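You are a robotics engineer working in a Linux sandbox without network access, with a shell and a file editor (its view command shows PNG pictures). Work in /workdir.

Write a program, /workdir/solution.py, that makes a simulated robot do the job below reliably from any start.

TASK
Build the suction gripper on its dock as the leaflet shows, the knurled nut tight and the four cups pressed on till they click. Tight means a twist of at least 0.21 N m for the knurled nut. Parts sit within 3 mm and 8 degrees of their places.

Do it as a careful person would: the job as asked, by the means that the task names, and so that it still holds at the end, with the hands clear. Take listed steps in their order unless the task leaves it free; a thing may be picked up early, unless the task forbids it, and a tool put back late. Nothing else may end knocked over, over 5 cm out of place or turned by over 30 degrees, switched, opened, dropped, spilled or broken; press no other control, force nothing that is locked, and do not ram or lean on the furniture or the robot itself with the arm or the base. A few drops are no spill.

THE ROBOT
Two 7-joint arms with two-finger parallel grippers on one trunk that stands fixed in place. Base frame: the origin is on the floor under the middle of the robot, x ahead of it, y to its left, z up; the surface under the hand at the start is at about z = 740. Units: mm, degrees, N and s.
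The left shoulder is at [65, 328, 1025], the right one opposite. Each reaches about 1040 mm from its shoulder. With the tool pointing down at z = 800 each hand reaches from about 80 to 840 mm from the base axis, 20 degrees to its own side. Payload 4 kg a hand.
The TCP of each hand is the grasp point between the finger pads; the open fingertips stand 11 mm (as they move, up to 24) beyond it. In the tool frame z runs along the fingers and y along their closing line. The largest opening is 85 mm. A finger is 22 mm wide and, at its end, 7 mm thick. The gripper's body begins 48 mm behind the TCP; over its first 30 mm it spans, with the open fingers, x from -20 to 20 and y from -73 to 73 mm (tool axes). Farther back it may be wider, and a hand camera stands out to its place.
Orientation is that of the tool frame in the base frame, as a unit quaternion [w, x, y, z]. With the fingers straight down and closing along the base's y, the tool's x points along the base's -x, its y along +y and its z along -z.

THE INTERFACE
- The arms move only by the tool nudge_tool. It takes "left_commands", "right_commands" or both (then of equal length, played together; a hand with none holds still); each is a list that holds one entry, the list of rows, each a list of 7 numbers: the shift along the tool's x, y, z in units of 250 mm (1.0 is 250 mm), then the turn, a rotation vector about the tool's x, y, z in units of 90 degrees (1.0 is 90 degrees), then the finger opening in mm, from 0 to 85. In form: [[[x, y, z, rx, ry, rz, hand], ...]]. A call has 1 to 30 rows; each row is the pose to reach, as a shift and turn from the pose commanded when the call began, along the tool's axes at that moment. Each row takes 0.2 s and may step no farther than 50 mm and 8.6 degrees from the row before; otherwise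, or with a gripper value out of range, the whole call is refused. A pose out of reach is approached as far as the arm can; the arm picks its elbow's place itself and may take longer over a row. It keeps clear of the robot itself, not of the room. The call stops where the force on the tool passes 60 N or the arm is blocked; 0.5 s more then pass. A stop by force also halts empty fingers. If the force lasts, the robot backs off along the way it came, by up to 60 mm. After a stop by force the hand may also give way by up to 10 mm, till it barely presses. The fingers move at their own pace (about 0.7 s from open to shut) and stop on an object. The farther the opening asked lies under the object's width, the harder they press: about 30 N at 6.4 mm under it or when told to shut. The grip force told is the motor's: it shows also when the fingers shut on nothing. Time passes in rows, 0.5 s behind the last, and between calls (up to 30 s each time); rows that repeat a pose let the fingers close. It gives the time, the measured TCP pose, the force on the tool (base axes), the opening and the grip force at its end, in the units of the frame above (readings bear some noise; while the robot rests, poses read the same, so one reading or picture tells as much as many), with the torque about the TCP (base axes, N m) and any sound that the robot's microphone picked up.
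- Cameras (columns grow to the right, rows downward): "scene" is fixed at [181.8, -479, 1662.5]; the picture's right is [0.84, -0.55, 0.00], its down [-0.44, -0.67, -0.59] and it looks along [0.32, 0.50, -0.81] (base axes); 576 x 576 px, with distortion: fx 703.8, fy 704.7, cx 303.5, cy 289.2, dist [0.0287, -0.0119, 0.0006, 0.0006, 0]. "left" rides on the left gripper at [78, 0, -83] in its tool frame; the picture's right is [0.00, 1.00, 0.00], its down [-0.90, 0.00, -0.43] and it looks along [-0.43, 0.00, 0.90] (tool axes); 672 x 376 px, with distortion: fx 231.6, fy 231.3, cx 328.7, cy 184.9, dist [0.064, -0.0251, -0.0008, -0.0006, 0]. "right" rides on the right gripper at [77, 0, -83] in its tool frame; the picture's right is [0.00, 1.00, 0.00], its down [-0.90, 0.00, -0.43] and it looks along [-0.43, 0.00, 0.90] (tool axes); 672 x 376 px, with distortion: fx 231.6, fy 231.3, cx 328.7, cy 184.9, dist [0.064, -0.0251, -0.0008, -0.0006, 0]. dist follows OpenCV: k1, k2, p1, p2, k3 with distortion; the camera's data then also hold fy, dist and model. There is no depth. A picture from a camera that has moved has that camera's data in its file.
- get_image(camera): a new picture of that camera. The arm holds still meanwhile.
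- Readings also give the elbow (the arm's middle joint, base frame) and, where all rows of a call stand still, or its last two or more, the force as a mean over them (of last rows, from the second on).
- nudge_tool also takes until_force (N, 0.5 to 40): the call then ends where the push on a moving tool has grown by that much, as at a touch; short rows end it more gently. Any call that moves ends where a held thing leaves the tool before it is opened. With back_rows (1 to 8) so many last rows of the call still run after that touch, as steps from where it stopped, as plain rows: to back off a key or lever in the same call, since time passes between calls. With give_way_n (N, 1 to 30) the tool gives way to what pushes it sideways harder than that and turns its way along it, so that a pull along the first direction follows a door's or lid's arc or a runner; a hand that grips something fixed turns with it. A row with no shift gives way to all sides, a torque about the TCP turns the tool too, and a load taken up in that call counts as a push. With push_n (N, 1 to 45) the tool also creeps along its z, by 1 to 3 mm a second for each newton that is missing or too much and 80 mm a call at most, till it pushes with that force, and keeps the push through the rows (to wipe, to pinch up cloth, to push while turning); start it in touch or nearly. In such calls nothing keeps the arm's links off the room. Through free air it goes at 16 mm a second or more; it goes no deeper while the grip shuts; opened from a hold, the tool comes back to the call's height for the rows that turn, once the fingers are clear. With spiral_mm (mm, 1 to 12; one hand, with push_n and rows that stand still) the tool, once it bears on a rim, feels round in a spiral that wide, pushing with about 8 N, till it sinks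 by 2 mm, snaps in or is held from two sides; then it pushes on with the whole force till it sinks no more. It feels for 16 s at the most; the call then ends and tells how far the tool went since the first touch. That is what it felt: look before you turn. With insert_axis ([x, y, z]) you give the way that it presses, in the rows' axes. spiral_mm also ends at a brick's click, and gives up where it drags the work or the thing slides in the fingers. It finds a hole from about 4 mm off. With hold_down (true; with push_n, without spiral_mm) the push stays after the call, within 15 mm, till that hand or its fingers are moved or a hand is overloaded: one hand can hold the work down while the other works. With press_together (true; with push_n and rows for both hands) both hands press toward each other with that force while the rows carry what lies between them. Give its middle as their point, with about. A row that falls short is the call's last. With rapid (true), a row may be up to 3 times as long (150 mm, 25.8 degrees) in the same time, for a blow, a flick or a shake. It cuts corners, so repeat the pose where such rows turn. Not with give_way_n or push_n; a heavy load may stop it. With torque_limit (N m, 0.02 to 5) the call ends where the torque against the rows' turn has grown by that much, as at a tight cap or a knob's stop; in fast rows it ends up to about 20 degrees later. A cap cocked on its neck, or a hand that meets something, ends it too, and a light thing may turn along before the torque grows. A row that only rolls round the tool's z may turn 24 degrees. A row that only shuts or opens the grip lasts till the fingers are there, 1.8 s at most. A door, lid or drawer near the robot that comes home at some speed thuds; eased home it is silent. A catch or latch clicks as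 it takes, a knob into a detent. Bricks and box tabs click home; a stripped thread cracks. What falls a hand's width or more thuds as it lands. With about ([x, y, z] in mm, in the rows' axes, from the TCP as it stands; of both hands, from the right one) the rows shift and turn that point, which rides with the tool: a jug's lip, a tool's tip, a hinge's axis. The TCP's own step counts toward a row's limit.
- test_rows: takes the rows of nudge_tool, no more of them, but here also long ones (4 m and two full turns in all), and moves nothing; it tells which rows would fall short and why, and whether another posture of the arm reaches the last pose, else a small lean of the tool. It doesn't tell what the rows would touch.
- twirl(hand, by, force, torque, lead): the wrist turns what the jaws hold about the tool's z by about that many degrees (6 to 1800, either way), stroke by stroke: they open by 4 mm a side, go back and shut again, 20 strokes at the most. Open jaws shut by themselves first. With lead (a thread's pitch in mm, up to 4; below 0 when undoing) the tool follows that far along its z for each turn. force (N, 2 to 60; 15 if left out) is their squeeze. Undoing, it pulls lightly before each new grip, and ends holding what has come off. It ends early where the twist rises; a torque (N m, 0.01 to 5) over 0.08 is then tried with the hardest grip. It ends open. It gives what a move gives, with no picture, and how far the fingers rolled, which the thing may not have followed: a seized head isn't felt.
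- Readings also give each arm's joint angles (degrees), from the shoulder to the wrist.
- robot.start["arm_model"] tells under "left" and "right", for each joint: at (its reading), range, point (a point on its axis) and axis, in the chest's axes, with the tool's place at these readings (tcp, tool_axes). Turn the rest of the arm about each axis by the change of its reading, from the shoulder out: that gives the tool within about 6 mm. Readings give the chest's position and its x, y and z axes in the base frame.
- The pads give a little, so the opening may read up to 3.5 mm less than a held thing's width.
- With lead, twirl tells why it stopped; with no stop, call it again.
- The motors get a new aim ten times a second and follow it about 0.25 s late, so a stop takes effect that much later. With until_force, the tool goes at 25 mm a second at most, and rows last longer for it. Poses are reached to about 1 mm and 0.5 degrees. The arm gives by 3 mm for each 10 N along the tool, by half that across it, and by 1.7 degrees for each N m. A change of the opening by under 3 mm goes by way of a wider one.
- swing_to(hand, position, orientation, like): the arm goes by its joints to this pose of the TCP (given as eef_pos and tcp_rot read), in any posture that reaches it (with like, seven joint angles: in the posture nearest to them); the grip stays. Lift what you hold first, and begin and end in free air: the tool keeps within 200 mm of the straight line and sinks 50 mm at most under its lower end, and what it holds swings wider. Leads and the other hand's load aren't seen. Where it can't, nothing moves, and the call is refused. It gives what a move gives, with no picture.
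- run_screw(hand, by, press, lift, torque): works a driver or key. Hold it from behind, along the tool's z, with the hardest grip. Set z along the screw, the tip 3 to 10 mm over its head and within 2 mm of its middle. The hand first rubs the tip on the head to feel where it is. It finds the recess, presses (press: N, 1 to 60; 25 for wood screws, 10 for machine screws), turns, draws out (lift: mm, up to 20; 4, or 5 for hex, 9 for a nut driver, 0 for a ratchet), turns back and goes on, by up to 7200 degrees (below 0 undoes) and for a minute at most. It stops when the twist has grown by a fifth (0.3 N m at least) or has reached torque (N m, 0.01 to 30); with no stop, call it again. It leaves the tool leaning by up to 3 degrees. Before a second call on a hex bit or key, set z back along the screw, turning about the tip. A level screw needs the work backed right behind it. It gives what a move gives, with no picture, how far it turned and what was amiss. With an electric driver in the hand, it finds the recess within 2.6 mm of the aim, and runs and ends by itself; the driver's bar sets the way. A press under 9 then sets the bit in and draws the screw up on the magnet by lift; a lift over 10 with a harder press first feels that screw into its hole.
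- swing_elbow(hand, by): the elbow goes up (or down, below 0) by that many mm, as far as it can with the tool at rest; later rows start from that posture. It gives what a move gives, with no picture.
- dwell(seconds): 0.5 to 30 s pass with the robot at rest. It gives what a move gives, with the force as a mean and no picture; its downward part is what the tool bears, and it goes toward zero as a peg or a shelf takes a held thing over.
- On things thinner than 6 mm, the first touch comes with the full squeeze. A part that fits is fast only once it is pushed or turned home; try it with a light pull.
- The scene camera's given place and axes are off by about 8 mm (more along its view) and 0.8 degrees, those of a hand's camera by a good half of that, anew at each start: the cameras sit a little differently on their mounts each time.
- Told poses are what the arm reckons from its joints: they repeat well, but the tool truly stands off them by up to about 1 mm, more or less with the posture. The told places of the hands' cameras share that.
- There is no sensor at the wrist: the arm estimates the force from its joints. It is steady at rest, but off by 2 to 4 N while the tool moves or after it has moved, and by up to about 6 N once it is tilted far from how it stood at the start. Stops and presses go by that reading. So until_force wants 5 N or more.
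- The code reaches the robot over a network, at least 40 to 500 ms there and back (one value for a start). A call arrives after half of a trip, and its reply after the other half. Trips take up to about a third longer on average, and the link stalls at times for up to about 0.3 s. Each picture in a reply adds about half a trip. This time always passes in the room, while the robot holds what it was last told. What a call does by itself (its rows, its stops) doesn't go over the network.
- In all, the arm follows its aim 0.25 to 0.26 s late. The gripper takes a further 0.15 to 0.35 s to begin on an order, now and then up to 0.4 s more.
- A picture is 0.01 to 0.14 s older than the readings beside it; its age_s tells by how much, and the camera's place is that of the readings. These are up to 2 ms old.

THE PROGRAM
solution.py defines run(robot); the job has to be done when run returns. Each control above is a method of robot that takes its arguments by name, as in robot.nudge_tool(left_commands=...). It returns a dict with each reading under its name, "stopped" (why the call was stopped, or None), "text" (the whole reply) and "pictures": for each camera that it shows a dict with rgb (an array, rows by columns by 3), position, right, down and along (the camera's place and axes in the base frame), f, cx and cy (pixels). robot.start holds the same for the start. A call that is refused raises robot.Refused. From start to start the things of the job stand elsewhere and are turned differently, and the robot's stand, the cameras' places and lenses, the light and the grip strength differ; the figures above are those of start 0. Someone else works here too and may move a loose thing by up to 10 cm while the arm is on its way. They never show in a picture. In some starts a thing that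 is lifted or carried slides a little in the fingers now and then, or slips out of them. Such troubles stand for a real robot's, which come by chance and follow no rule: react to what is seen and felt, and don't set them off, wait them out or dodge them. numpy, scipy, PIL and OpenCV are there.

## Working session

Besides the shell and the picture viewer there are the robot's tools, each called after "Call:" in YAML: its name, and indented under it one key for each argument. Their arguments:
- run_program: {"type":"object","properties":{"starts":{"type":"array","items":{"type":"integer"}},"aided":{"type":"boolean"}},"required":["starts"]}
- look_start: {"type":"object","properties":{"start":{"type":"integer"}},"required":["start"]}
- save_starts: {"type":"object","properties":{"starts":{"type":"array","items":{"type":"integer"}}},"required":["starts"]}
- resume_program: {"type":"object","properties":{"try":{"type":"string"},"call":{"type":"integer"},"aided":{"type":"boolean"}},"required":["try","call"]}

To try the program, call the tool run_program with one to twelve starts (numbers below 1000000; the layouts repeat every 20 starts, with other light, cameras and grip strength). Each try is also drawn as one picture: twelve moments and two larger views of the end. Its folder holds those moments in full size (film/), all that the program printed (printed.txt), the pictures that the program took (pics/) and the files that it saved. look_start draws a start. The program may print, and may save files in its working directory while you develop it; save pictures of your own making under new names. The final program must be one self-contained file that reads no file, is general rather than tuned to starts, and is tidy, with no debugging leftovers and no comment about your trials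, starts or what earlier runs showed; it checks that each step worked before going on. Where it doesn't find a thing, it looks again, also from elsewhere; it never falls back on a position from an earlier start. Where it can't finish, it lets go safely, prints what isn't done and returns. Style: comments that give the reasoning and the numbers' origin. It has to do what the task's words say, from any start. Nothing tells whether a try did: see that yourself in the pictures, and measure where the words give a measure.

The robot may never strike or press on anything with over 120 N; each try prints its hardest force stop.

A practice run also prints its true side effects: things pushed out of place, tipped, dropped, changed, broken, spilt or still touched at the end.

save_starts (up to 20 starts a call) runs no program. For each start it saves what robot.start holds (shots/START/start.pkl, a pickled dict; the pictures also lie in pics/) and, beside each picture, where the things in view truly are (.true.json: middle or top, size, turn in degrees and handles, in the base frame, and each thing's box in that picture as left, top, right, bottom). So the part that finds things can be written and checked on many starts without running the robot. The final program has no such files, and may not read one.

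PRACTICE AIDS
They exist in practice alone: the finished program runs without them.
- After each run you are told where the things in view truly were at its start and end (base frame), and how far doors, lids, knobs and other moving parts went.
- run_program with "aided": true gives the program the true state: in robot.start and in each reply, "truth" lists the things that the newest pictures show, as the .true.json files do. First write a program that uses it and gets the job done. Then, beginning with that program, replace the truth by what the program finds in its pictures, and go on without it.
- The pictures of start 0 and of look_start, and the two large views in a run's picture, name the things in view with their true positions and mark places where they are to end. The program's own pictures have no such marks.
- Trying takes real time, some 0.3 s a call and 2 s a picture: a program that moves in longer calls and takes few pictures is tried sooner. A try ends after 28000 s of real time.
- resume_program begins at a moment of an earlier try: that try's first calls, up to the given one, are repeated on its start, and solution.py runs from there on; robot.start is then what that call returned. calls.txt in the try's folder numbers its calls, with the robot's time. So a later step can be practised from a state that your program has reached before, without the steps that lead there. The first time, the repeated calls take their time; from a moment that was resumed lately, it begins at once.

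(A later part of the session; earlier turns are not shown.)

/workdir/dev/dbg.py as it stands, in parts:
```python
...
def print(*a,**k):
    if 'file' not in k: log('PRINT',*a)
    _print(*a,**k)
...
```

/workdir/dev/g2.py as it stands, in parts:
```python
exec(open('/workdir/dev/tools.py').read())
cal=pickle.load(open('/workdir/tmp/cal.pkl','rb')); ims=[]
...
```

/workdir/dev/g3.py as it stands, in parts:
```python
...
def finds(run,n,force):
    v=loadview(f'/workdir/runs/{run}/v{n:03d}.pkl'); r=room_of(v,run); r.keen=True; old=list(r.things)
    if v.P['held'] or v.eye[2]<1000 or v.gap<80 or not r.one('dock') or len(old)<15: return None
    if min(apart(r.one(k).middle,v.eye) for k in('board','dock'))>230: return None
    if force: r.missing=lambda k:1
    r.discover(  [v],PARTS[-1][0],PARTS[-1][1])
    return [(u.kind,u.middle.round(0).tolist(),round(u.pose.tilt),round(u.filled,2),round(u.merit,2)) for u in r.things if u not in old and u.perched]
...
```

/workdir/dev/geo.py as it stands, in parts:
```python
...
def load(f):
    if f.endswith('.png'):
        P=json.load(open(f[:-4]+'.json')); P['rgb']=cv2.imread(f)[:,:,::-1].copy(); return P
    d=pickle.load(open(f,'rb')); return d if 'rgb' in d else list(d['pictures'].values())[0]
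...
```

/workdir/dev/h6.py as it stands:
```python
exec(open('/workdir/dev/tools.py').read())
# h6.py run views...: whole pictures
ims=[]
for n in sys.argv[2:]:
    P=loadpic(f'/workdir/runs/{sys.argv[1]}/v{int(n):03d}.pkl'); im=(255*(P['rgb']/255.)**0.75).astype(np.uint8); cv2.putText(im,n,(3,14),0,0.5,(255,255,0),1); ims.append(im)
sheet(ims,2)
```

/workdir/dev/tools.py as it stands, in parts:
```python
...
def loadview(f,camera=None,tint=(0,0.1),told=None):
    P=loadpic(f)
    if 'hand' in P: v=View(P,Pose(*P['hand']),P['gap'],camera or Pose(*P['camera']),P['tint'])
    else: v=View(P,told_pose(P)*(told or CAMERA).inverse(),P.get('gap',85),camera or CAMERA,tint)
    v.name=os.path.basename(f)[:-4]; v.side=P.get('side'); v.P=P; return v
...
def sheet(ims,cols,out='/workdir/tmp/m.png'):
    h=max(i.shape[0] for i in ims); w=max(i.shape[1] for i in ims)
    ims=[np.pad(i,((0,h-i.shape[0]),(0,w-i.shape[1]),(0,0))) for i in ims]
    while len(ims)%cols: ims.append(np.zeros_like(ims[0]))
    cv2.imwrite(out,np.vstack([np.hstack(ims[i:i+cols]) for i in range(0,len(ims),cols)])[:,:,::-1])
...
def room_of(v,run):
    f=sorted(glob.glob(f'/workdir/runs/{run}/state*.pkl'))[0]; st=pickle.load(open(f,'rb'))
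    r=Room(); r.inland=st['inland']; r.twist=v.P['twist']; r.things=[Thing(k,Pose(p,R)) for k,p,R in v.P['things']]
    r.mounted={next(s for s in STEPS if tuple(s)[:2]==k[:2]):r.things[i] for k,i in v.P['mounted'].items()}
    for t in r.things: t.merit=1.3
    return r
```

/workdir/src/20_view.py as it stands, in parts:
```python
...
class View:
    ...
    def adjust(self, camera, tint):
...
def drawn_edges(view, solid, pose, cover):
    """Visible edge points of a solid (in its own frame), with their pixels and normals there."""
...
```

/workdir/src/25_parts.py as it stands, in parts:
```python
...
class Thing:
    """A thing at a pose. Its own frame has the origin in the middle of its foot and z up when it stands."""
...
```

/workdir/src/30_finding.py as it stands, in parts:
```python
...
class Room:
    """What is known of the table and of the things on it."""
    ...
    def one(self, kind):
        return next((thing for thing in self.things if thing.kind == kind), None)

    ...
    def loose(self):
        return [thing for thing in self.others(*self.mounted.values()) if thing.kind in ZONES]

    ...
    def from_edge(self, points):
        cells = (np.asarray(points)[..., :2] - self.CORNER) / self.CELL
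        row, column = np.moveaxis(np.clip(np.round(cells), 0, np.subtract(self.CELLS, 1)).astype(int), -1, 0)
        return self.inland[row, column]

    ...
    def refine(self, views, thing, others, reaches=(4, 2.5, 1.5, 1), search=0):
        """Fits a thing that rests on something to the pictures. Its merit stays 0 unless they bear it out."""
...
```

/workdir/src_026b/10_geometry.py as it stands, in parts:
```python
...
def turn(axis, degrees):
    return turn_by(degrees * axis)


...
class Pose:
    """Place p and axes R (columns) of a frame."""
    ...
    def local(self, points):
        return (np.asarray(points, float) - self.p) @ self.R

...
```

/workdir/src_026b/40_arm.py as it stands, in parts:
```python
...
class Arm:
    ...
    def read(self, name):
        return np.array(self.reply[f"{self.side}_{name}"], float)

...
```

```bash
cd /workdir && cat src/50_planning.py
```

```text
# ---------------------------------------------------------------- room for the hand

HEADROOM = 3.0  # under the hand; heights are known to about 1 mm
HOVER = 70.0  # over a grasp, where the camera has the part and its neighbours in sight
MARGINS = {9: 0.0, 5: 0.4, 3: 1.2, 2: 2.5}  # room beside the hand in mm, and the cost of having no more


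@cache
def underside(opening, width, lean):
    """Points on what faces down of a hand that shuts from the opening to the width, at yaw 0."""
    # The parts behind the fingers are given 3 mm more, since a small turn of the hand moves them.
    fingers = [Block(*box) for gap in (opening, width) for box in finger_boxes(gap)]
    body = [Block(low - 3, high + 3) for low, high in hand_boxes(opening)[len(fingers) // 2:]]
    points = np.vstack([block.skin(3) for block in fingers] + [block.skin(6) for block in body])
    R = pointing(0, lean)
    covered = np.any([block.inside(points - R[2], 0.01) for block in fingers + body], 0)
    return points[~covered] @ R.T


def hand_points(hand, opening, width):
    yaw, lean = yaw_and_lean(hand)
    return underside(round(opening), round(width), round(lean)) @ turn(Z, yaw).T + hand.p


def clearance(points, opening):
    """How near points (in the tool's frame) are to the space that the hand sweeps as it comes in and shuts."""
    boxes = hand_boxes(opening)
    boxes[0, 0, 1], boxes[:, 0, 2] = -opening / 2, -np.inf
    boxes[0, 1, 2] = boxes[1, 1, 2] = fingertips(0)
    return min(np.maximum(low - points, points - high).max(1).min(initial=np.inf) for low, high in boxes)


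class Terrain:
    """The height of the things over each square millimetre of the table."""

    def __init__(self, things):
        self.maps = {0: np.zeros(np.multiply(Room.CELLS, int(Room.CELL)), np.uint8)}
        hulls = [hull for thing in things if thing.kind != "leaflet" for hull in thing.hulls]
        for leaflet in (thing for thing in things if thing.kind == "leaflet"):
            hulls += [leaflet.pose(Block((0, -215, z), (2, 215, z + 5)).corners) for z in range(0, 305, 5)]
        for hull in sorted(hulls, key=lambda hull: hull[:, 2].max()):
            outline = cv2.convexHull(np.int32((hull[:, 1::-1] - Room.CORNER[::-1]) * 16))
            cv2.fillConvexPoly(self.maps[0], outline, int(min(round(hull[:, 2].max() - TABLE), 255)), shift=4)

    def rise(self, points, margin):
        """How far the points have to rise to have headroom over all that lies within the margin beside them."""
        if margin not in self.maps:
            self.maps[margin] = cv2.dilate(self.maps[0], disc(margin))
        heights = self.maps[margin]
        row, column = (points[:, :2] - (Room.CORNER - 0.5)).astype(int).T
        below = heights.take(row * heights.shape[1] + column, mode="clip")
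        return float((below - points[:, 2]).max()) + TABLE + HEADROOM

    def fit(self, points, most_rise=0.0):
        """The cost of coming straight down to the points or a little short of them, and how far short."""
        options = []
        for margin, cost in reversed(MARGINS.items()):
            rise = max(self.rise(points, margin), 0)
            if rise > most_rise + 0.01:
                break
            options.append((cost + 0.08 * rise, rise))
        return min(options, default=(np.inf, 0))


# ---------------------------------------------------------------- ways to hold a part

# Stretches of a part's axis beside which the pads can bear: from, to, the width there, and the opening that
# passes over the part with about 5 mm a side. The crosses are taken at the hub, between their arms.
ZONES = {"sleeve": [(0, 46, 50, 60)], "ring": [(0, 18.7, 54, 64)], "manifold": [(2, 31, 52.8, 66)],
         "filter": [(0, 18, 16, 26)], "stem": [(16, 38, 14, 25), (8, 16, 23.2, 33)],
         "retainer": [(5, 17.5, 28.2, 39)], "nut": [(0, 14.6, 31, 41)],
         "cup": [(30, 35.5, 41, 50), (17, 24.8, 36.4, 50)]}
# How far over its seat a part may be let go: the palm meets the rod, or the fingers the manifold, before the
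# part is home, and it slides down the column or the port from there. The nut is held only till its thread starts.
SLIDES = {"sleeve": 42, "ring": 24, "filter": 22, "nut": 9}

Hold = namedtuple("Hold", "part contact width opening cost")  # part: its pose in the hand
# way_out: from the grasp to where the hand hovers. rough: the part may turn as the fingers shut on it.
Pick = namedtuple("Pick", "cost arm part hand hold way_out rough", defaults=(HOVER * Z, False))
Plan = namedtuple("Plan", "cost pick put step")  # put: the hand's pose at the end; step: None on the table


def part_axes(kind, yaw, tilt):
    """A part's axes when its y or its diagonal lies along the closing line of a hand at this yaw."""
    return tipped(yaw, tilt) @ turn(Z, 0 if kind in ROUND else 45)


@cache
def all_holds(kind, angle):
    """The holds, best first, in which the hand's lean and the part's tilt add up to the angle."""
    R, holds = pointing(0).T @ part_axes(kind, 0, angle), []
    shifts = np.array([(x, 0, z) for x in np.arange(-21, 22, 1.5) for z in np.arange(-25, 25, 1.0)])
    for first, last, width, opening in ZONES[kind]:
        along = np.linspace(first, last, 41)
        origins = shifts + fingertips(width) * Z - (first + last) / 2 * R[:, 2]
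        line = origins[:, None] + along[:, None] * R[:, 2] - fingertips(width) * Z
        on_pad = (np.abs(line[..., 0]) < 10) & (line[..., 2] < -1) & (line[..., 2] > -36)
        for origin, points, on in zip(origins, line, on_pad):
            borne = on.mean() * (last - first)
            if borne >= 5:
                # Good is a long line of contact, near the pad's middle line and 11 mm behind its tip.
                x, _, z = points[on].mean(0)
                holds.append(Hold(Pose(origin, R), np.array([x, 0, z + fingertips(width)]), width, opening,
                                  4 / borne + abs(x) / 7 + abs(z + 11) / 15))
    return sorted(holds, key=lambda hold: hold.cost)


def clear_of_hand(kind, hold):
    """Whether nothing of the part but where it is gripped comes within 1 mm of the hand."""
    skin = hold.part(SHAPES[kind].skin)
    boxes = hand_boxes(hold.width + (1 if kind in ROUND else 3))[:, :, None] + np.array([[[-1, 0, -1]], [[1, 0, 1]]])
    return not np.all((skin > boxes[:, 0]) & (skin < boxes[:, 1]), -1).any()


@cache
def useful_holds(kind, lean, tilt, new_tilt):
    """The best hold that keeps the hand off the table before and after, and others higher up or to a side."""
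    def over_foot(hold, lean):
        R = pointing(0, lean)
        foot = (hold.part.p + SHAPES[kind].points @ hold.part.R.T) @ R[2]
        return underside(round(hold.opening), round(hold.width), round(lean))[:, 2].min() - foot.min()

    found, least = [], {-1: HEADROOM, 0: HEADROOM, 1: HEADROOM}
    for hold in all_holds(kind, lean + tilt):
        side = int(np.clip(hold.contact[0] / 4, -1, 1))
        if over_foot(hold, lean) >= least[side] and over_foot(hold, lean + tilt - new_tilt) >= 0 \
                and (kind in ROUND or not side) and clear_of_hand(kind, hold):
            found.append(hold)
            least[side] = over_foot(hold, lean) + max(1.9, SHAPES[kind].height / 15)
    return found


# ---------------------------------------------------------------- what to do next


def cheapest(plans):
    return min(filter(None, plans), key=lambda plan: plan.cost, default=None)


def upright_lean(held):
    """The hand's lean at which a part that is held so stands upright."""
    return float(np.degrees(np.arctan2(held.axis[0], -held.axis[2])))


class Planner:
    """Works out, from what is known of the room, which hand takes which part how and where to."""

    def __init__(self, room, arms):
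        self.room, self.arms = room, arms
        self.out_of_the_way = []  # where parts stand that can wait there for their turn
        self.surprises = []  # where a part was not as an earlier picture had it

    @staticmethod
    def effort(arm, hand):
        """The cost of a pose for an arm: infinite if it, or the height to travel at, is out of reach."""
        if not (arm.reaches(hand) and arm.reaches(Pose(at_height(hand.p, CRUISE), hand.R))):
            return np.inf
        return (abs(arm.joints(hand)[6]) / 165) ** 4 + max(apart(hand.p, arm.shoulder) - 500, 0) / 300

    @staticmethod
    def sides(part):
        """The ways to come at a part: its origin, the hand's yaw, and the part's tilt towards the camera."""
        if part.lies:
            ends = [(part.pose.p, part.yaw)]
            if part.kind in EITHER_WAY_UP:
                ends.append((part.pose(part.solid.height * Z), part.yaw + 180))
            return [(origin, yaw + 90 - 90 * way, way * round(part.pose.tilt))
                    for origin, yaw in ends for way in (1, -1)]
        if part.kind in ROUND:
            return [(part.pose.p, yaw, 0 if part.stands else 180) for yaw in range(0, 360, 10)]
        return [(part.pose.p, part.yaw + yaw, 0) for yaw in (45, 135, 225, 315)]

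    def picks(self, part, terrain, leans, turn_to=None):
        """Ways to take the part and then hold it at the tilt turn_to, best first, each with its lean by then."""
        options = []
        for (origin, yaw, tilt), lean in itertools.product(self.sides(part), leans):
            tilt = -180 if tilt == 180 and lean > 0 else tilt
            new_tilt = tilt if turn_to is None else np.sign(tilt) * turn_to
            new_lean, frame = lean + tilt - new_tilt, Pose(origin, part_axes(part.kind, yaw, tilt))
            for hold in useful_holds(part.kind, lean, tilt, new_tilt) if abs(new_lean) <= 60 else ():
                options.append((hold.cost + (abs(lean) + abs(new_lean)) / 30, frame, hold, new_lean))
        best, bound = {}, np.inf
        for cost, frame, hold, new_lean in sorted(options, key=lambda option: option[0]):
            if cost > bound:
                break
            hand = frame * hold.part.inverse()
            cost += terrain.fit(hand_points(hand, hold.opening, hold.width))[0]
            for arm in self.arms if cost < bound else ():
                # A hand that already hovers there has just seen the part, and is best left as it is.
                total = (cost + self.effort(arm, hand) + min(apart(arm.pose.p, hand.p), 150) / 300
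                         + min(norm(turn_between(arm.pose.R, hand.R)), 25) / 80)
                if total < best.get((arm, id(hold), new_lean), (np.inf,))[0]:
                    best[arm, id(hold), new_lean] = Pick(total, arm, part, hand, hold)
                    bound = min(bound, total + 1.0)
        return sorted(((pick, key[2]) for key, pick in best.items()), key=lambda entry: entry[0].cost)

    def puts(self, pick, lean, yaws, place, terrain, most_rise):
        """The poses of the hand, with their costs, that bring the part to place(its axes)."""
        for yaw in yaws:
            hand = place(pointing(yaw, lean) @ pick.hold.part.R) * pick.hold.part.inverse()
            cost = self.effort(pick.arm, hand) + abs(wrap(yaw - yaw_and_lean(pick.hand)[0])) / 400
            if cost < np.inf:
                tight, rise = terrain.fit(hand_points(hand, pick.hold.opening, pick.hold.width), most_rise)
                if tight < np.inf:
                    yield cost + tight, hand.shifted(rise * Z)

    def seating(self, pick, lean, step, terrain):
        """The best plan that brings a part, upright at this lean of the hand, to its seat."""
        seat = self.room.seat(step)
        yaws = range(0, 360, 10) if step.kind in ROUND else seat.yaw + np.arange(45, 360, 90)
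        return cheapest(Plan(pick.cost + cost, pick, hand, step) for cost, hand in self.puts(
            pick, lean, yaws, lambda R: Pose(seat.p, R), terrain, SLIDES.get(step.kind, 0)))

    def mounting(self, part, step, things):
        """The best plan that takes a standing part straight to its seat among these things, or None."""
        if not part.stands:
            return None
        terrain, best = Terrain([thing for thing in things if thing is not part]), None
        # The nut is run down by the wrist, so the tool must stand along the rod.
        for pick, lean in self.picks(part, terrain, (0,) if part.kind == "nut" else (0, -12, 12)):
            if not best or pick.cost < best.cost:
                best = cheapest([best, self.seating(pick, lean, step, terrain)])
        return best

    def free_spots(self, pick, terrain):
        """Places on the bare table with room all round, best first: roomy, near, and handy for the mounting."""
        part, dock = pick.part, self.room.one("dock")
        room = ndimage.distance_transform_edt(terrain.maps[0][::5, ::5] == 0) * Room.CELL
        room = np.minimum(room, self.room.inland - 10) - part.solid.span / 2
        cells = np.argwhere(room[::5, ::5] > 35) * 5
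        spots, room = cells * Room.CELL + Room.CORNER, room[tuple(cells.T)]
        from_dock, from_part = (np.linalg.norm(spots - thing.middle[:2], axis=1) for thing in (dock, part))

        def strain(arm):
            far = np.linalg.norm(spots - arm.shoulder[:2], axis=1)
            return np.abs(far - 470) / 100 + 10 * ((far > 620) | (arm.sign * spots[:, 1] < -200))

        # An upright hand reaches 680 mm from its shoulder, and it has to get to the dock's far port with the part.
        stretch = [apart(arm.shoulder, dock.middle) for arm in self.arms]
        able = [arm for arm, far in zip(self.arms, stretch) if far <= max(600, min(stretch))]
        cost = (np.maximum(90 - room, 0) / 25 + (from_part + from_dock) / 500
                + np.min([strain(arm) for arm in able], 0) + 20 * (strain(pick.arm) > 10))
        cost[(from_dock < 190) | (from_part < 40)] = np.inf
        return [spots[i] for i in np.argsort(cost)[:60] if cost[i] < np.inf]

    @staticmethod
    def leans(kind):
        """Past 57 degrees the hand's camera or its back would meet the table."""
        return (0, *range(-57, 58, 6)) if kind in ROUND else range(-24, 25, 12)

    def setting_down(self, pick, lean, terrain, most_rise=HEADROOM + 0.5):
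        """The best plan that sets a part on a free spot, lying only in a way that lets it be stood up."""
        kind, solid = pick.part.kind, pick.part.solid
        for spot in self.free_spots(pick, terrain):
            for cost, hand in sorted(self.puts(pick, lean, range(0, 360, 20), lambda R: resting(solid, spot, R, TABLE),
                                               terrain, most_rise), key=lambda entry: entry[0]):
                there = Thing(kind, hand * pick.hold.part)
                if cost < 1.5 and (not there.lies or self.picks(there, terrain, self.leans(kind), 0)):
                    return Plan(pick.cost + cost, pick, hand, None)
        return None

    def putting_away(self, pick):
        """A plan that sets the part in hand down, standing if that can be done, else as it can rest."""
        terrain, lean = Terrain(self.room.things), upright_lean(pick.hold.part)
        leans = [wrap(lean - way * tilt) for tilt in LOOKS[pick.part.kind].tilts for way in (1, -1)]
        return next(filter(None, (self.setting_down(pick, lean, terrain, rise) for rise in (HEADROOM + 0.5, 20)
                                  for lean in leans if abs(lean) <= 60)), None)

    def rough_picks(self, part):
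        """Ways to shut the fingers on a part from any side, with the pads' ends 9 mm past its middle if they can."""
        for yaw, lean, play in itertools.product(range(0, 360, 15), range(-28, 57, 7), (24, 10)):
            R = pointing(yaw, lean)
            x, y, _ = ((part.skin - part.middle) @ R).T
            y = y[np.abs(x) < 12]
            width = np.ptp(y)
            hand = Pose(part.middle + R @ (0, y.min() + width / 2, 9 - fingertips(width)), R)
            lowest = hand.p[2] + (hand_boxes(width) * R[2]).min(1).sum(1).min()
            hand = hand.shifted(max(part.foot + HEADROOM - lowest, 0) * Z)
            hold = Hold(hand.inverse() * part.pose, hand.local(part.middle), width, width + play, 0)
            if hold.opening <= 85 and abs(hold.contact[0]) < 9 and hold.contact[2] < fingertips(width) - 2:
                for arm in self.arms:
                    cost = width / 15 + abs(lean) / 40 + 8 / play + min(apart(arm.pose.p, hand.p), 150) / 300
                    yield Pick(cost + self.effort(arm, hand), arm, part, hand, hold, rough=True)

    def fetching(self, part):
        """A plan that gets a part out of a tight spot or an odd posture and onto a free spot.

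        The hand comes in along its own axis, so it also gets under the manifold.
        """
        others = self.room.others(part)
        terrain, around = Terrain(others), np.vstack([thing.skin for thing in others])
        around = around[(around[:, 2] > part.foot + 1) & (np.linalg.norm(around - part.middle, axis=1) < 260)]
        found, bound = [], np.inf
        for pick in sorted(self.rough_picks(part), key=lambda pick: pick.cost):
            if pick.cost >= bound:
                break
            room = min(clearance(pick.hand.local(around), pick.hold.opening), 12)
            for way_out in np.outer((-HOVER, -100, -130), pick.hand.axis) if room > 2 else ():
                points = np.vstack([hand_points(pick.hand, pick.hold.opening, pick.hold.width), part.skin])
                if terrain.rise(points + way_out, 5) <= 0 and pick.arm.reaches(pick.hand.shifted(way_out)):
                    found.append(pick._replace(cost=pick.cost + 8 / room - 8 / 12, way_out=way_out))
                    bound = min(bound, found[-1].cost)
                    break
        return next(filter(None, (self.setting_down(pick, yaw_and_lean(pick.hand)[1], terrain)
                                  for pick in sorted(found, key=lambda pick: pick.cost))), None)

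    def puzzling(self, part):
        """Whether the part has twice proved not to be as it looked. It may be tilted in a hole or on an edge."""
        return sum(apart(part.middle, point) < 15 for point in self.surprises) >= 2

    def shifting(self, part):
        """A plan that takes a part to a free spot, if it can be done so also a step nearer to standing."""
        terrain = Terrain(self.room.others(part))
        # The hand can turn a part by 110 degrees at most, so one on its head is first laid on its side.
        turns = [] if part.stands else [0] if part.lies else [round(LOOKS[part.kind].tilts[-2])]
        for turn_to in turns + [None]:
            for pick, lean in self.picks(part, terrain, self.leans(part.kind), turn_to)[:8]:
                plan = self.setting_down(pick, lean, terrain)
                if plan:
                    return plan
        return self.fetching(part)

    def freeing(self, part):
        """A plan that shifts the part, or first a neighbour that makes it hard to get at."""
        def ease(*gone):
            picks = self.picks(part, Terrain(self.room.others(part, *gone)), self.leans(part.kind))
            return picks[0][0].cost if picks else np.inf

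        near = [other for other in self.room.loose() if other is not part
                and apart(other.middle, part.middle) < 70 + (other.solid.span + part.solid.span) / 2]
        near.sort(key=lambda other: apart(other.middle, part.middle))
        now = ease()
        first = [other for other in near if ease(other) < now - 1.5] if now > 4.5 else []
        return next(filter(None, map(self.shifting, first + [part] + near)), None)

    def clearing(self, radius):
        """A plan that shifts a part from within this radius of the dock, where the gripper would bar the way."""
        room = self.room
        for part in sorted(room.loose(), key=lambda part: apart(part.middle, room.one("dock").middle)):
            last = [step for step in STEPS if step.kind == part.kind][-1]
            before = STEPS[:STEPS.index(last)]
            if (len(before) > 2 and apart(part.middle, room.one("dock").middle) < radius
                    and not any(apart(part.middle, point) < 3 for point in self.out_of_the_way)):
                gone = {step.kind for step in before} - {part.kind}
                plan = self.mounting(part, last, [thing for thing in room.things if thing.kind not in gone]
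                                     + [Thing(step.kind, room.seat(step)) for step in before])
                plan = None if plan and plan.pick.cost < 3.5 else self.freeing(part)
                if plan:
                    return plan
                self.out_of_the_way.append(part.middle)
        return None

    def revised(self, plan):
        """The plan made anew for what a close look has shown of its part, or None if that is quite different."""
        old = plan.pick.part
        for part in self.room.loose():
            if part.kind == old.kind and apart(part.middle, old.middle) < 12:
                if self.puzzling(part):
                    return self.fetching(part)
                if abs(part.pose.tilt - old.pose.tilt) < 30:
                    return self.mounting(part, plan.step, self.room.things) if plan.step else self.shifting(part)
                self.surprises.append(part.middle)
        return None

    def next_move(self, step):
        """The plan that brings the step nearer, or None."""
        # The dock's plate is cleared before the sleeve goes on, and a hand's width round it before the manifold.
        parts = [part for part in self.room.loose() if part.kind == step.kind]
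        return (self.clearing({"sleeve": 80, "manifold": 175}.get(step.kind, 0))
                or cheapest(map(self.fetching, filter(self.puzzling, parts)))
                or cheapest(self.mounting(part, step, self.room.things) for part in parts)
                or cheapest(map(self.freeing, parts)))
```

```bash
cd /workdir && grep -n -E "stem" runs/027_start50/log.txt | head -30 | cut -c1-170; sed -n 1,36p runs/027_start50/log.txt | cut -c1-150; OMP_NUM_THREADS=1 python3 dev/h6.py 027_start50 67 69
```

```text
30:  74.0 c24    stem [ 432.7 -190.5  765. ] tilt 0.0 yaw 0.0 m1.28
31:  74.0 c24    stem [ 602.8 -367.5  765. ] tilt 0.0 yaw 0.0 m1.18
33:  74.0 c24    stem [935.3 -85.8 750.5] tilt 105.5 yaw -75.7 m1.21
34:  74.0 c24    stem [929.7 -33.6 749.6] tilt 103.1 yaw -78.0 m1.21
228: 438.9 c188 ==== STEP 7 ('stem', 0, 111.5, 120) real 642
229: 438.9 c188 PLAN l stem [ 432.7 -190.5  765. ] t0 c1.5/1.8 y-50 l0 w14 tip17.0 -> port 0 +0.0 y-50 l0 (1.8s)
232: 449.7 c191     now stem [ 431.6 -191.   765. ] tilt 0.0 yaw 0.0 m1.24 moved 1.2 
233: 449.7 c191 PLAN l stem [ 431.6 -191.   765. ] t0 c0.7/1.0 y-50 l0 w14 tip17.0 -> port 0 +0.0 y-50 l0 (0.6s)
241: 469.0 c200   lower stem off [0.34 0.32 1.83]
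244: 472.5 c203     HOME stem -2.1742386293059357 [-0.39  0.67 -2.17  0.68] 
245: 472.5 c203 ==== STEP 8 ('stem', 1, 111.5, 120) real 683
246: 472.5 c203 PLAN r stem [ 602.6 -368.8  765. ] t0 c0.9/1.5 y0 l0 w14 tip17.0 -> port 1 +0.0 y0 l0 (0.5s)
248: 480.9 c206     now stem [ 603.2 -368.2  765. ] tilt 0.0 yaw 0.0 m1.27 moved 0.9 
249: 480.9 c206 PLAN r stem [ 603.2 -368.2  765. ] t0 c0.4/1.0 y0 l0 w14 tip17.0 -> port 1 +0.0 y0 l0 (0.3s)
257: 499.3 c215   lower stem off [0.52 0.15 1.76]
260: 502.6 c218     HOME stem -2.1581776024698747 [-0.44  0.08 -2.16  0.59] 
261: 502.6 c218 ==== STEP 9 ('stem', 2, 111.5, 120) real 723
262: 502.6 c218 PLAN none Step(kind='stem', port=2, seat=111.5, entry=120)
264: 513.6 c220     now stem [937.3 -87.7 751.7] tilt 108.9 yaw -83.0 m1.13 moved 3.7 
265: 513.6 c220 PRINT Trying again: no stem is to be seen where a hand can get at it.
271: 518.5 c223     NOT HOME stem 7.6141708494906695 [ 0.29 -0.09  7.61  0.77] 
273: 518.5 c223     HOME stem -1.4446239516886432 [ 0.53  0.22 -1.44  0.69] 
278: 518.5 c223 ==== STEP 9 ('stem', 2, 111.5, 120) real 748
279: 518.5 c223 PLAN none Step(kind='stem', port=2, seat=111.5, entry=120)
281: 526.8 c225     now stem [932.5 -33.2 749.7] tilt 103.4 yaw -89.8 m1.04 moved 1.5 
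282: 526.8 c225 PRINT Trying again: no stem is to be seen where a hand can get at it.
286: 530.2 c227     HOME stem 2.03965091903854 [0.37 0.13 2.04 0.77] 
288: 530.2 c227     HOME stem -1.389948995696989 [ 0.63  0.18 -1.39  0.7 ] 
293: 530.2 c227 ==== STEP 9 ('stem', 2, 111.5, 120) real 764
294: 530.2 c227 PLAN none Step(kind='stem', port=2, seat=111.5, entry=120)
  25.5 c10    look v001 left [ 345.7   500.08 1012.6 ] gap 85.2
  25.5 c10    look v002 left [ 645.66  399.64 1012.65] gap 85.2
  25.5 c10    look v003 left [ 645.53  129.77 1012.65] gap 85.2
  25.5 c10    look v004 left [ 345.8  169.7 1012.4] gap 85.2
  44.2 c19    look v005 right [ 345.49 -500.12 1012.97] gap 85.2
  44.2 c19    look v006 right [ 646.08 -400.12 1012.91] gap 85.2
  44.2 c19    look v007 right [ 645.41 -129.85 1012.89] gap 85.2
  44.2 c19    look v008 right [ 345.22 -170.21 1013.03] gap 85.2
  58.9 c22    look v009 right [ 541.33 -152.71 1010.79] gap 85.2
  58.9 c22   confirm board [ 671.9 -153.6  751. ] tilt 0.0 yaw -90.4 m1.39 -> board [ 671.5 -153.5  751. ] tilt 0.0 yaw -90.3 m1.58 6s
  74.0 c24    look v010 right [ 507.86  101.83 1012.38] gap 85.2
  74.0 c24   confirm dock [637.6 102.3 821. ] tilt 0.0 yaw 0.1 m1.35 -> dock [637.8 102.  821. ] tilt 0.0 yaw 90.1 m1.35 11s
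  74.0 c24 left [-5.95  0.22  5.73] [-0.32 -0.03  0.25] [0.04 0.08]
  74.0 c24 right [-2.61 -1.37  2.55] [ 0.26  0.2  -0.24] [0.02 0.07]
  74.0 c24    board [ 672.9 -153.9  751. ] tilt 0.0 yaw -90.0 m1.58
  74.0 c24    leaflet [1002.3  103.5  867. ] tilt 34.0 yaw 8.8 m0.99
  74.0 c24    manifold [636.7 520.7 756. ] tilt 0.0 yaw 11.2 m1.22
  74.0 c24    dock [637.7 101.4 821. ] tilt 0.0 yaw 90.1 m1.43
  74.0 c24    retainer [712.6 326.6 748.8] tilt 0.0 yaw 31.7 m1.47
  74.0 c24    ring [830.1  53.3 749.4] tilt 0.0 yaw -0.0 m1.44
  74.0 c24    cup [ 665.7 -114.9  771.8] tilt 0.0 yaw -0.0 m1.66
  74.0 c24    cup [ 729.9 -334.7  757.8] tilt 0.0 yaw -0.0 m1.60
  74.0 c24    cup [547.6   4.3 757.8] tilt 0.0 yaw 0.0 m1.57
  74.0 c24    cup [ 823.7 -213.7  757.8] tilt 0.0 yaw 0.0 m1.57
  74.0 c24    filter [ 616.8 -178.   763. ] tilt 0.0 yaw 0.0 m1.39
  74.0 c24    filter [615.1 178.5 749. ] tilt 0.0 yaw -0.0 m1.39
  74.0 c24    filter [ 758.5 -128.7  763. ] tilt 0.0 yaw 0.0 m1.36
  74.0 c24    filter [ 784.4 -253.2  749. ] tilt 0.0 yaw -0.0 m1.49
  74.0 c24    nut [710.5 116.1 747.3] tilt 0.0 yaw -0.0 m1.68
  74.0 c24    stem [ 432.7 -190.5  765. ] tilt 0.0 yaw 0.0 m1.28
  74.0 c24    stem [ 602.8 -367.5  765. ] tilt 0.0 yaw 0.0 m1.18
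  74.0 c24    sleeve [545.1 207.3 763. ] tilt 0.0 yaw 0.0 m1.17
  74.0 c24    stem [935.3 -85.8 750.5] tilt 105.5 yaw -75.7 m1.21
  74.0 c24    stem [929.7 -33.6 749.6] tilt 103.1 yaw -78.0 m1.21
  74.0 c24 survey real 155 s
  74.0 c24 ==== STEP 0 ('sleeve', None, 22, 162) real 155
```

View /workdir/tmp/m.png

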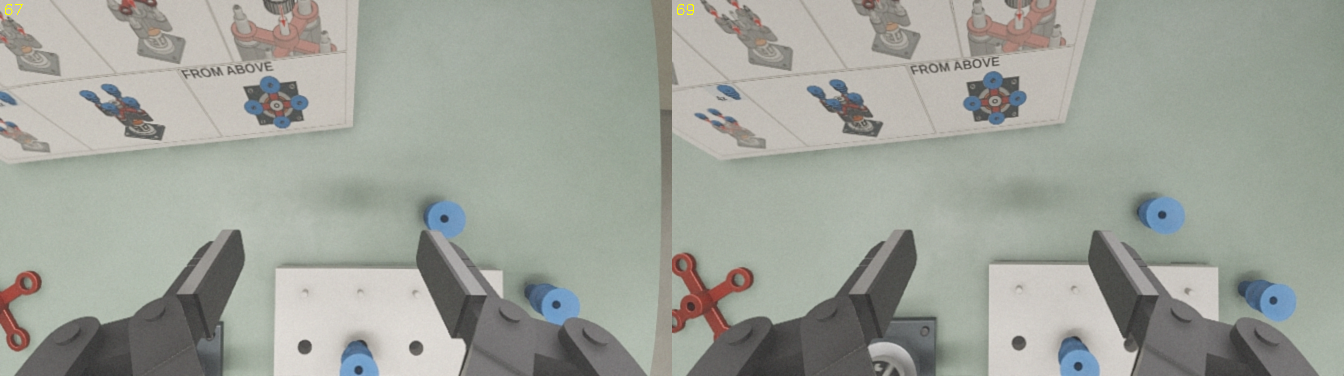

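```bash
cd /workdir && cat > dev/l1.py <<'E'
exec(open('/workdir/dev/tools.py').read())
run=sys.argv[1]; ims=[]
r=room_of(loadview(f'/workdir/runs/{run}/v020.pkl'),run); L=r.one('leaflet'); print(L.pose.p,L.yaw)
for n in map(int,sys.argv[2:]):
    v=loadview(f'/workdir/runs/{run}/v{n:03d}.pkl'); im=(255*(v.rgb/255.)**0.75).astype(np.uint8)
    for t in [L]+[t for t in r.things if t.kind=='stem' and t.lies]:
        for u in drawn_edges(v,t.solid,t.pose,np.zeros_like(v.hidden,np.uint8))[1]: cv2.circle(im,tuple(np.int32(u*16)),10,(255,0,255),-1,cv2.LINE_AA,4)
    cv2.putText(im,str(n),(3,14),0,0.5,(255,255,0),1); ims.append(im)
sheet(ims,2)
E
OMP_NUM_THREADS=1 python3 dev/l1.py 027_start50 2 3 7 67; for d in runs/019_* runs/026_* runs/027_*; do echo $d $(grep -E "   (leaflet|dock)" $d/log.txt | head -2| cut -c15-); done
```

```text
[917.21  90.35 741.12] 8.81304196836209
runs/019_start20 leaflet [826.2 91.1 867. ] tilt 34.0 yaw -8.6 m1.35 dock [486.9 150.4 821. ] tilt 0.0 yaw 0.2 m1.41
runs/019_start28 leaflet [810.8 -90.9 867. ] tilt 34.0 yaw 3.5 m1.29 dock [487.2 51.1 821. ] tilt 0.0 yaw 0.3 m1.55
runs/019_start34 leaflet [825.5 -82.4 867. ] tilt 34.0 yaw -3.7 m1.41 dock [487.8 51.2 821. ] tilt 0.0 yaw 0.0 m1.52
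runs/019_start35 leaflet [1006.6 89.3 867. ] tilt 34.0 yaw -6.3 m1.38 dock [637.1 150.1 821. ] tilt 0.0 yaw 0.1 m1.58
runs/026_start41 leaflet [ 926.7 -176.5 867. ] tilt 34.0 yaw -1.0 m1.33 dock [586.1 -50. 821. ] tilt 0.0 yaw 0.2 m1.47
runs/026_start42 leaflet [ 827. -102.7 867. ] tilt 34.0 yaw -6.8 m1.27 dock [486.9 -49.3 821. ] tilt 0.0 yaw 0.7 m1.46
runs/026_start43 leaflet [843. 47.3 867. ] tilt 34.0 yaw -0.6 m1.40 dock [487.4 100.8 821. ] tilt 0.0 yaw 0.0 m1.57
runs/026_start44 leaflet [ 914.6 -120.7 867. ] tilt 34.0 yaw -2.7 m1.31 dock [535.9 -0.5 821. ] tilt 0.0 yaw -0.3 m1.39
runs/026_start45 leaflet [891.9 -39.2 867. ] tilt 34.0 yaw 8.8 m1.33 dock [537.5 50.5 821. ] tilt 0.0 yaw -0.0 m1.45
runs/026_start46 leaflet [899. 147.9 867. ] tilt 34.0 yaw -0.6 m1.37 dock [537.3 150. 821. ] tilt 0.0 yaw -0.1 m1.40
runs/026_start47 leaflet [904.8 3.6 867. ] tilt 34.0 yaw 0.9 m1.38 dock [537.8 50.4 821. ] tilt 0.0 yaw 0.1 m1.49
runs/026_start49 leaflet [888.4 104.5 867. ] tilt 34.0 yaw 8.0 m1.50 dock [536.6 99.6 821. ] tilt 0.0 yaw -0.1 m1.54
runs/027_start50 leaflet [1002.3 103.5 867. ] tilt 34.0 yaw 8.8 m0.99 dock [637.7 101.4 821. ] tilt 0.0 yaw 90.1 m1.43
runs/027_start51 leaflet [ 830.1 -185. 867. ] tilt 34.0 yaw 7.2 m1.28 dock [489.3 -49.3 821. ] tilt 0.0 yaw -0.2 m1.36
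runs/027_start52 leaflet [928.6 59.1 867. ] tilt 34.0 yaw -3.8 m1.33 dock [588.6 149.4 821. ] tilt 0.0 yaw 0.4 m1.35
runs/027_start53 leaflet [915.2 22. 867. ] tilt 34.0 yaw 12.2 m1.53 dock [587.5 -49.3 821. ] tilt 0.0 yaw 90.4 m1.49
runs/027_start56 leaflet [859.1 12.7 867. ] tilt 34.0 yaw -4.4 m1.38 dock [487.1 101.2 821. ] tilt 0.0 yaw -0.1 m1.56
runs/027_start57 leaflet [829.7 80.1 867. ] tilt 34.0 yaw -12.4 m1.21 dock [486. 1. 821.] tilt 0.0 yaw 0.9 m1.41
runs/027_start58 leaflet [863.5 -36.5 867. ] tilt 34.0 yaw 2.0 m1.47 dock [538.6 50. 821. ] tilt 0.0 yaw 0.4 m1.58
runs/027_start59 leaflet [804.9 -23.4 867. ] tilt 34.0 yaw 4.3 m1.39 dock [487.1 50. 821. ] tilt 0.0 yaw -0.1 m1.58
```

View /workdir/tmp/m.png

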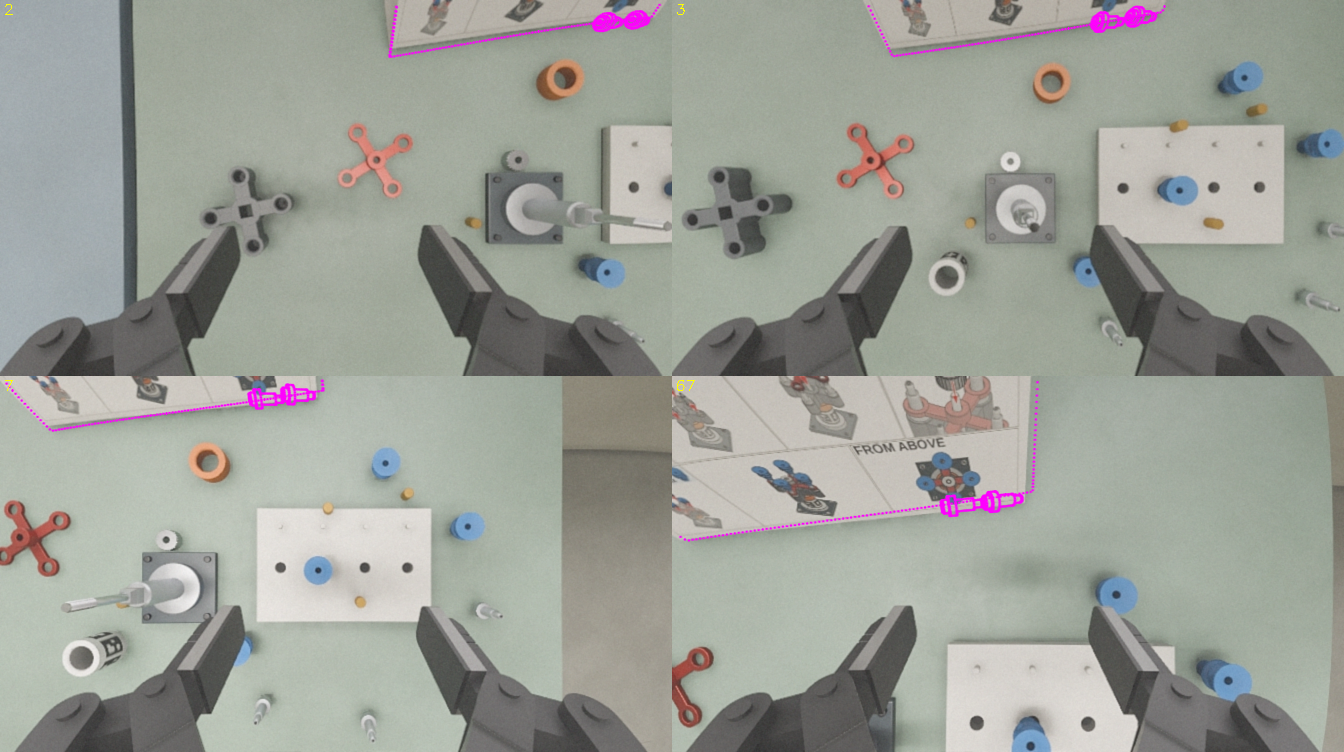

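```bash
cd /workdir && cat > dev/l2.py <<'E'
exec(open('/workdir/dev/tools.py').read())
for run in sys.argv[1:]:
    st=pickle.load(open(f'/workdir/runs/{run}/state000.pkl','rb')); vs=[]
    for n in range(1,11):
        v=loadview(f'/workdir/runs/{run}/v{n:03d}.pkl'); a=st['arms'][v.side=='right']; v.adjust(Pose(*a['camera']),a['tint']); vs.append(v)
    r=Room(); r.inland=st['inland']; r.things=[Thing(k,Pose(*p)) for k,p,m in st['things']]; L=r.one('leaflet')
    near=min((turn(Z,-L.yaw)@(L.pose.p-t.middle))[0] for t in r.loose() if t.stands and abs(L.pose.local(t.middle)[1])<230)
    o=[t for t in r.things if t.kind in('board','dock','manifold')]; out=[]
    t0=time.time()
    for s in (0,12):
        t=r.refine(vs,L,o,search=s); out.append('%s y%.1f f%.2f m%.2f'%(t.pose.p[:2].round(),t.yaw,t.filled,t.merit))
    t=r.refine(vs,L,o,(10,7,4,2.5,1.5,1)); out.append('%s y%.1f f%.2f m%.2f'%(t.pose.p[:2].round(),t.yaw,t.filled,t.merit))
    print(run[4:],'near %.0f'%near,'edge %.0f'%max(r.from_edge(L.pose(np.array([(0,y,0) for y in(-210,0,210)])))),' | '.join(out),'%.1fs'%(time.time()-t0),flush=True)
E
cd runs; (OMP_NUM_THREADS=1 python3 ../dev/l2.py 027_* > ../tmp/a.txt & OMP_NUM_THREADS=1 python3 ../dev/l2.py 019_* 026_* > ../tmp/b.txt; wait; cat ../tmp/a.txt ../tmp/b.txt)
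```

```text
start50 near 92 edge 5 [916.  90.] y8.4 f0.70 m1.00 | [910.  91.] y7.8 f0.59 m0.99 | [912.  89.] y6.9 f0.64 m1.28 0.3s
start51 near 70 edge 0 [ 745. -196.] y7.2 f0.82 m1.28 | [ 745. -196.] y7.2 f0.82 m1.28 | [ 745. -196.] y7.2 f0.82 m1.28 0.3s
start52 near 74 edge 4 [843.  65.] y-3.8 f0.81 m1.33 | [843.  65.] y-3.8 f0.81 m1.33 | [843.  65.] y-3.8 f0.81 m1.34 0.3s
start53 near 133 edge 0 [831.   4.] y12.2 f0.89 m1.54 | [833.  -4.] y12.2 f0.71 m1.34 | [831.   4.] y12.2 f0.89 m1.53 0.3s
start56 near 106 edge 2 [773.  19.] y-4.4 f0.80 m1.38 | [772.   7.] y-4.4 f0.72 m1.29 | [773.  15.] y-4.4 f0.80 m1.38 0.3s
start57 near 82 edge 0 [746.  99.] y-12.4 f0.76 m1.21 | [746.  99.] y-12.4 f0.76 m1.21 | [746.  99.] y-12.4 f0.76 m1.21 0.3s
start58 near 69 edge 2 [777. -40.] y2.0 f0.80 m1.48 | [777. -40.] y2.0 f0.80 m1.48 | [777. -40.] y2.0 f0.80 m1.48 0.3s
start59 near 59 edge 0 [719. -30.] y4.3 f0.84 m1.39 | [719. -30.] y4.3 f0.84 m1.39 | [719. -30.] y4.3 f0.84 m1.38 0.3s
start20 near 48 edge 2 [741. 104.] y-8.6 f0.80 m1.35 | [741. 104.] y-8.6 f0.80 m1.35 | [741. 104.] y-8.6 f0.80 m1.35 0.3s
start28 near 78 edge 3 [725. -96.] y3.5 f0.77 m1.29 | [ 725. -105.] y3.4 f0.79 m1.41 | [725. -95.] y3.5 f0.76 m1.28 0.3s
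start34 near 55 edge 0 [740. -77.] y-3.7 f0.81 m1.41 | [740. -77.] y-3.7 f0.81 m1.41 | [740. -77.] y-3.7 f0.81 m1.41 0.3sTraceback (most recent call last):
  File "/workdir/runs/../dev/l2.py", line 11, in <module>
    t=r.refine(vs,L,o,search=s); out.append('%s y%.1f f%.2f m%.2f'%(t.pose.p[:2].round(),t.yaw,t.filled,t.merit))
                                            ~~~~~~~~~~~~~~~~~~~~~~^~~~~~~~~~~~~~~~~~~~~~~~~~~~~~~~~~~~~~~~~~~~~~
TypeError: must be real number, not NoneType
```

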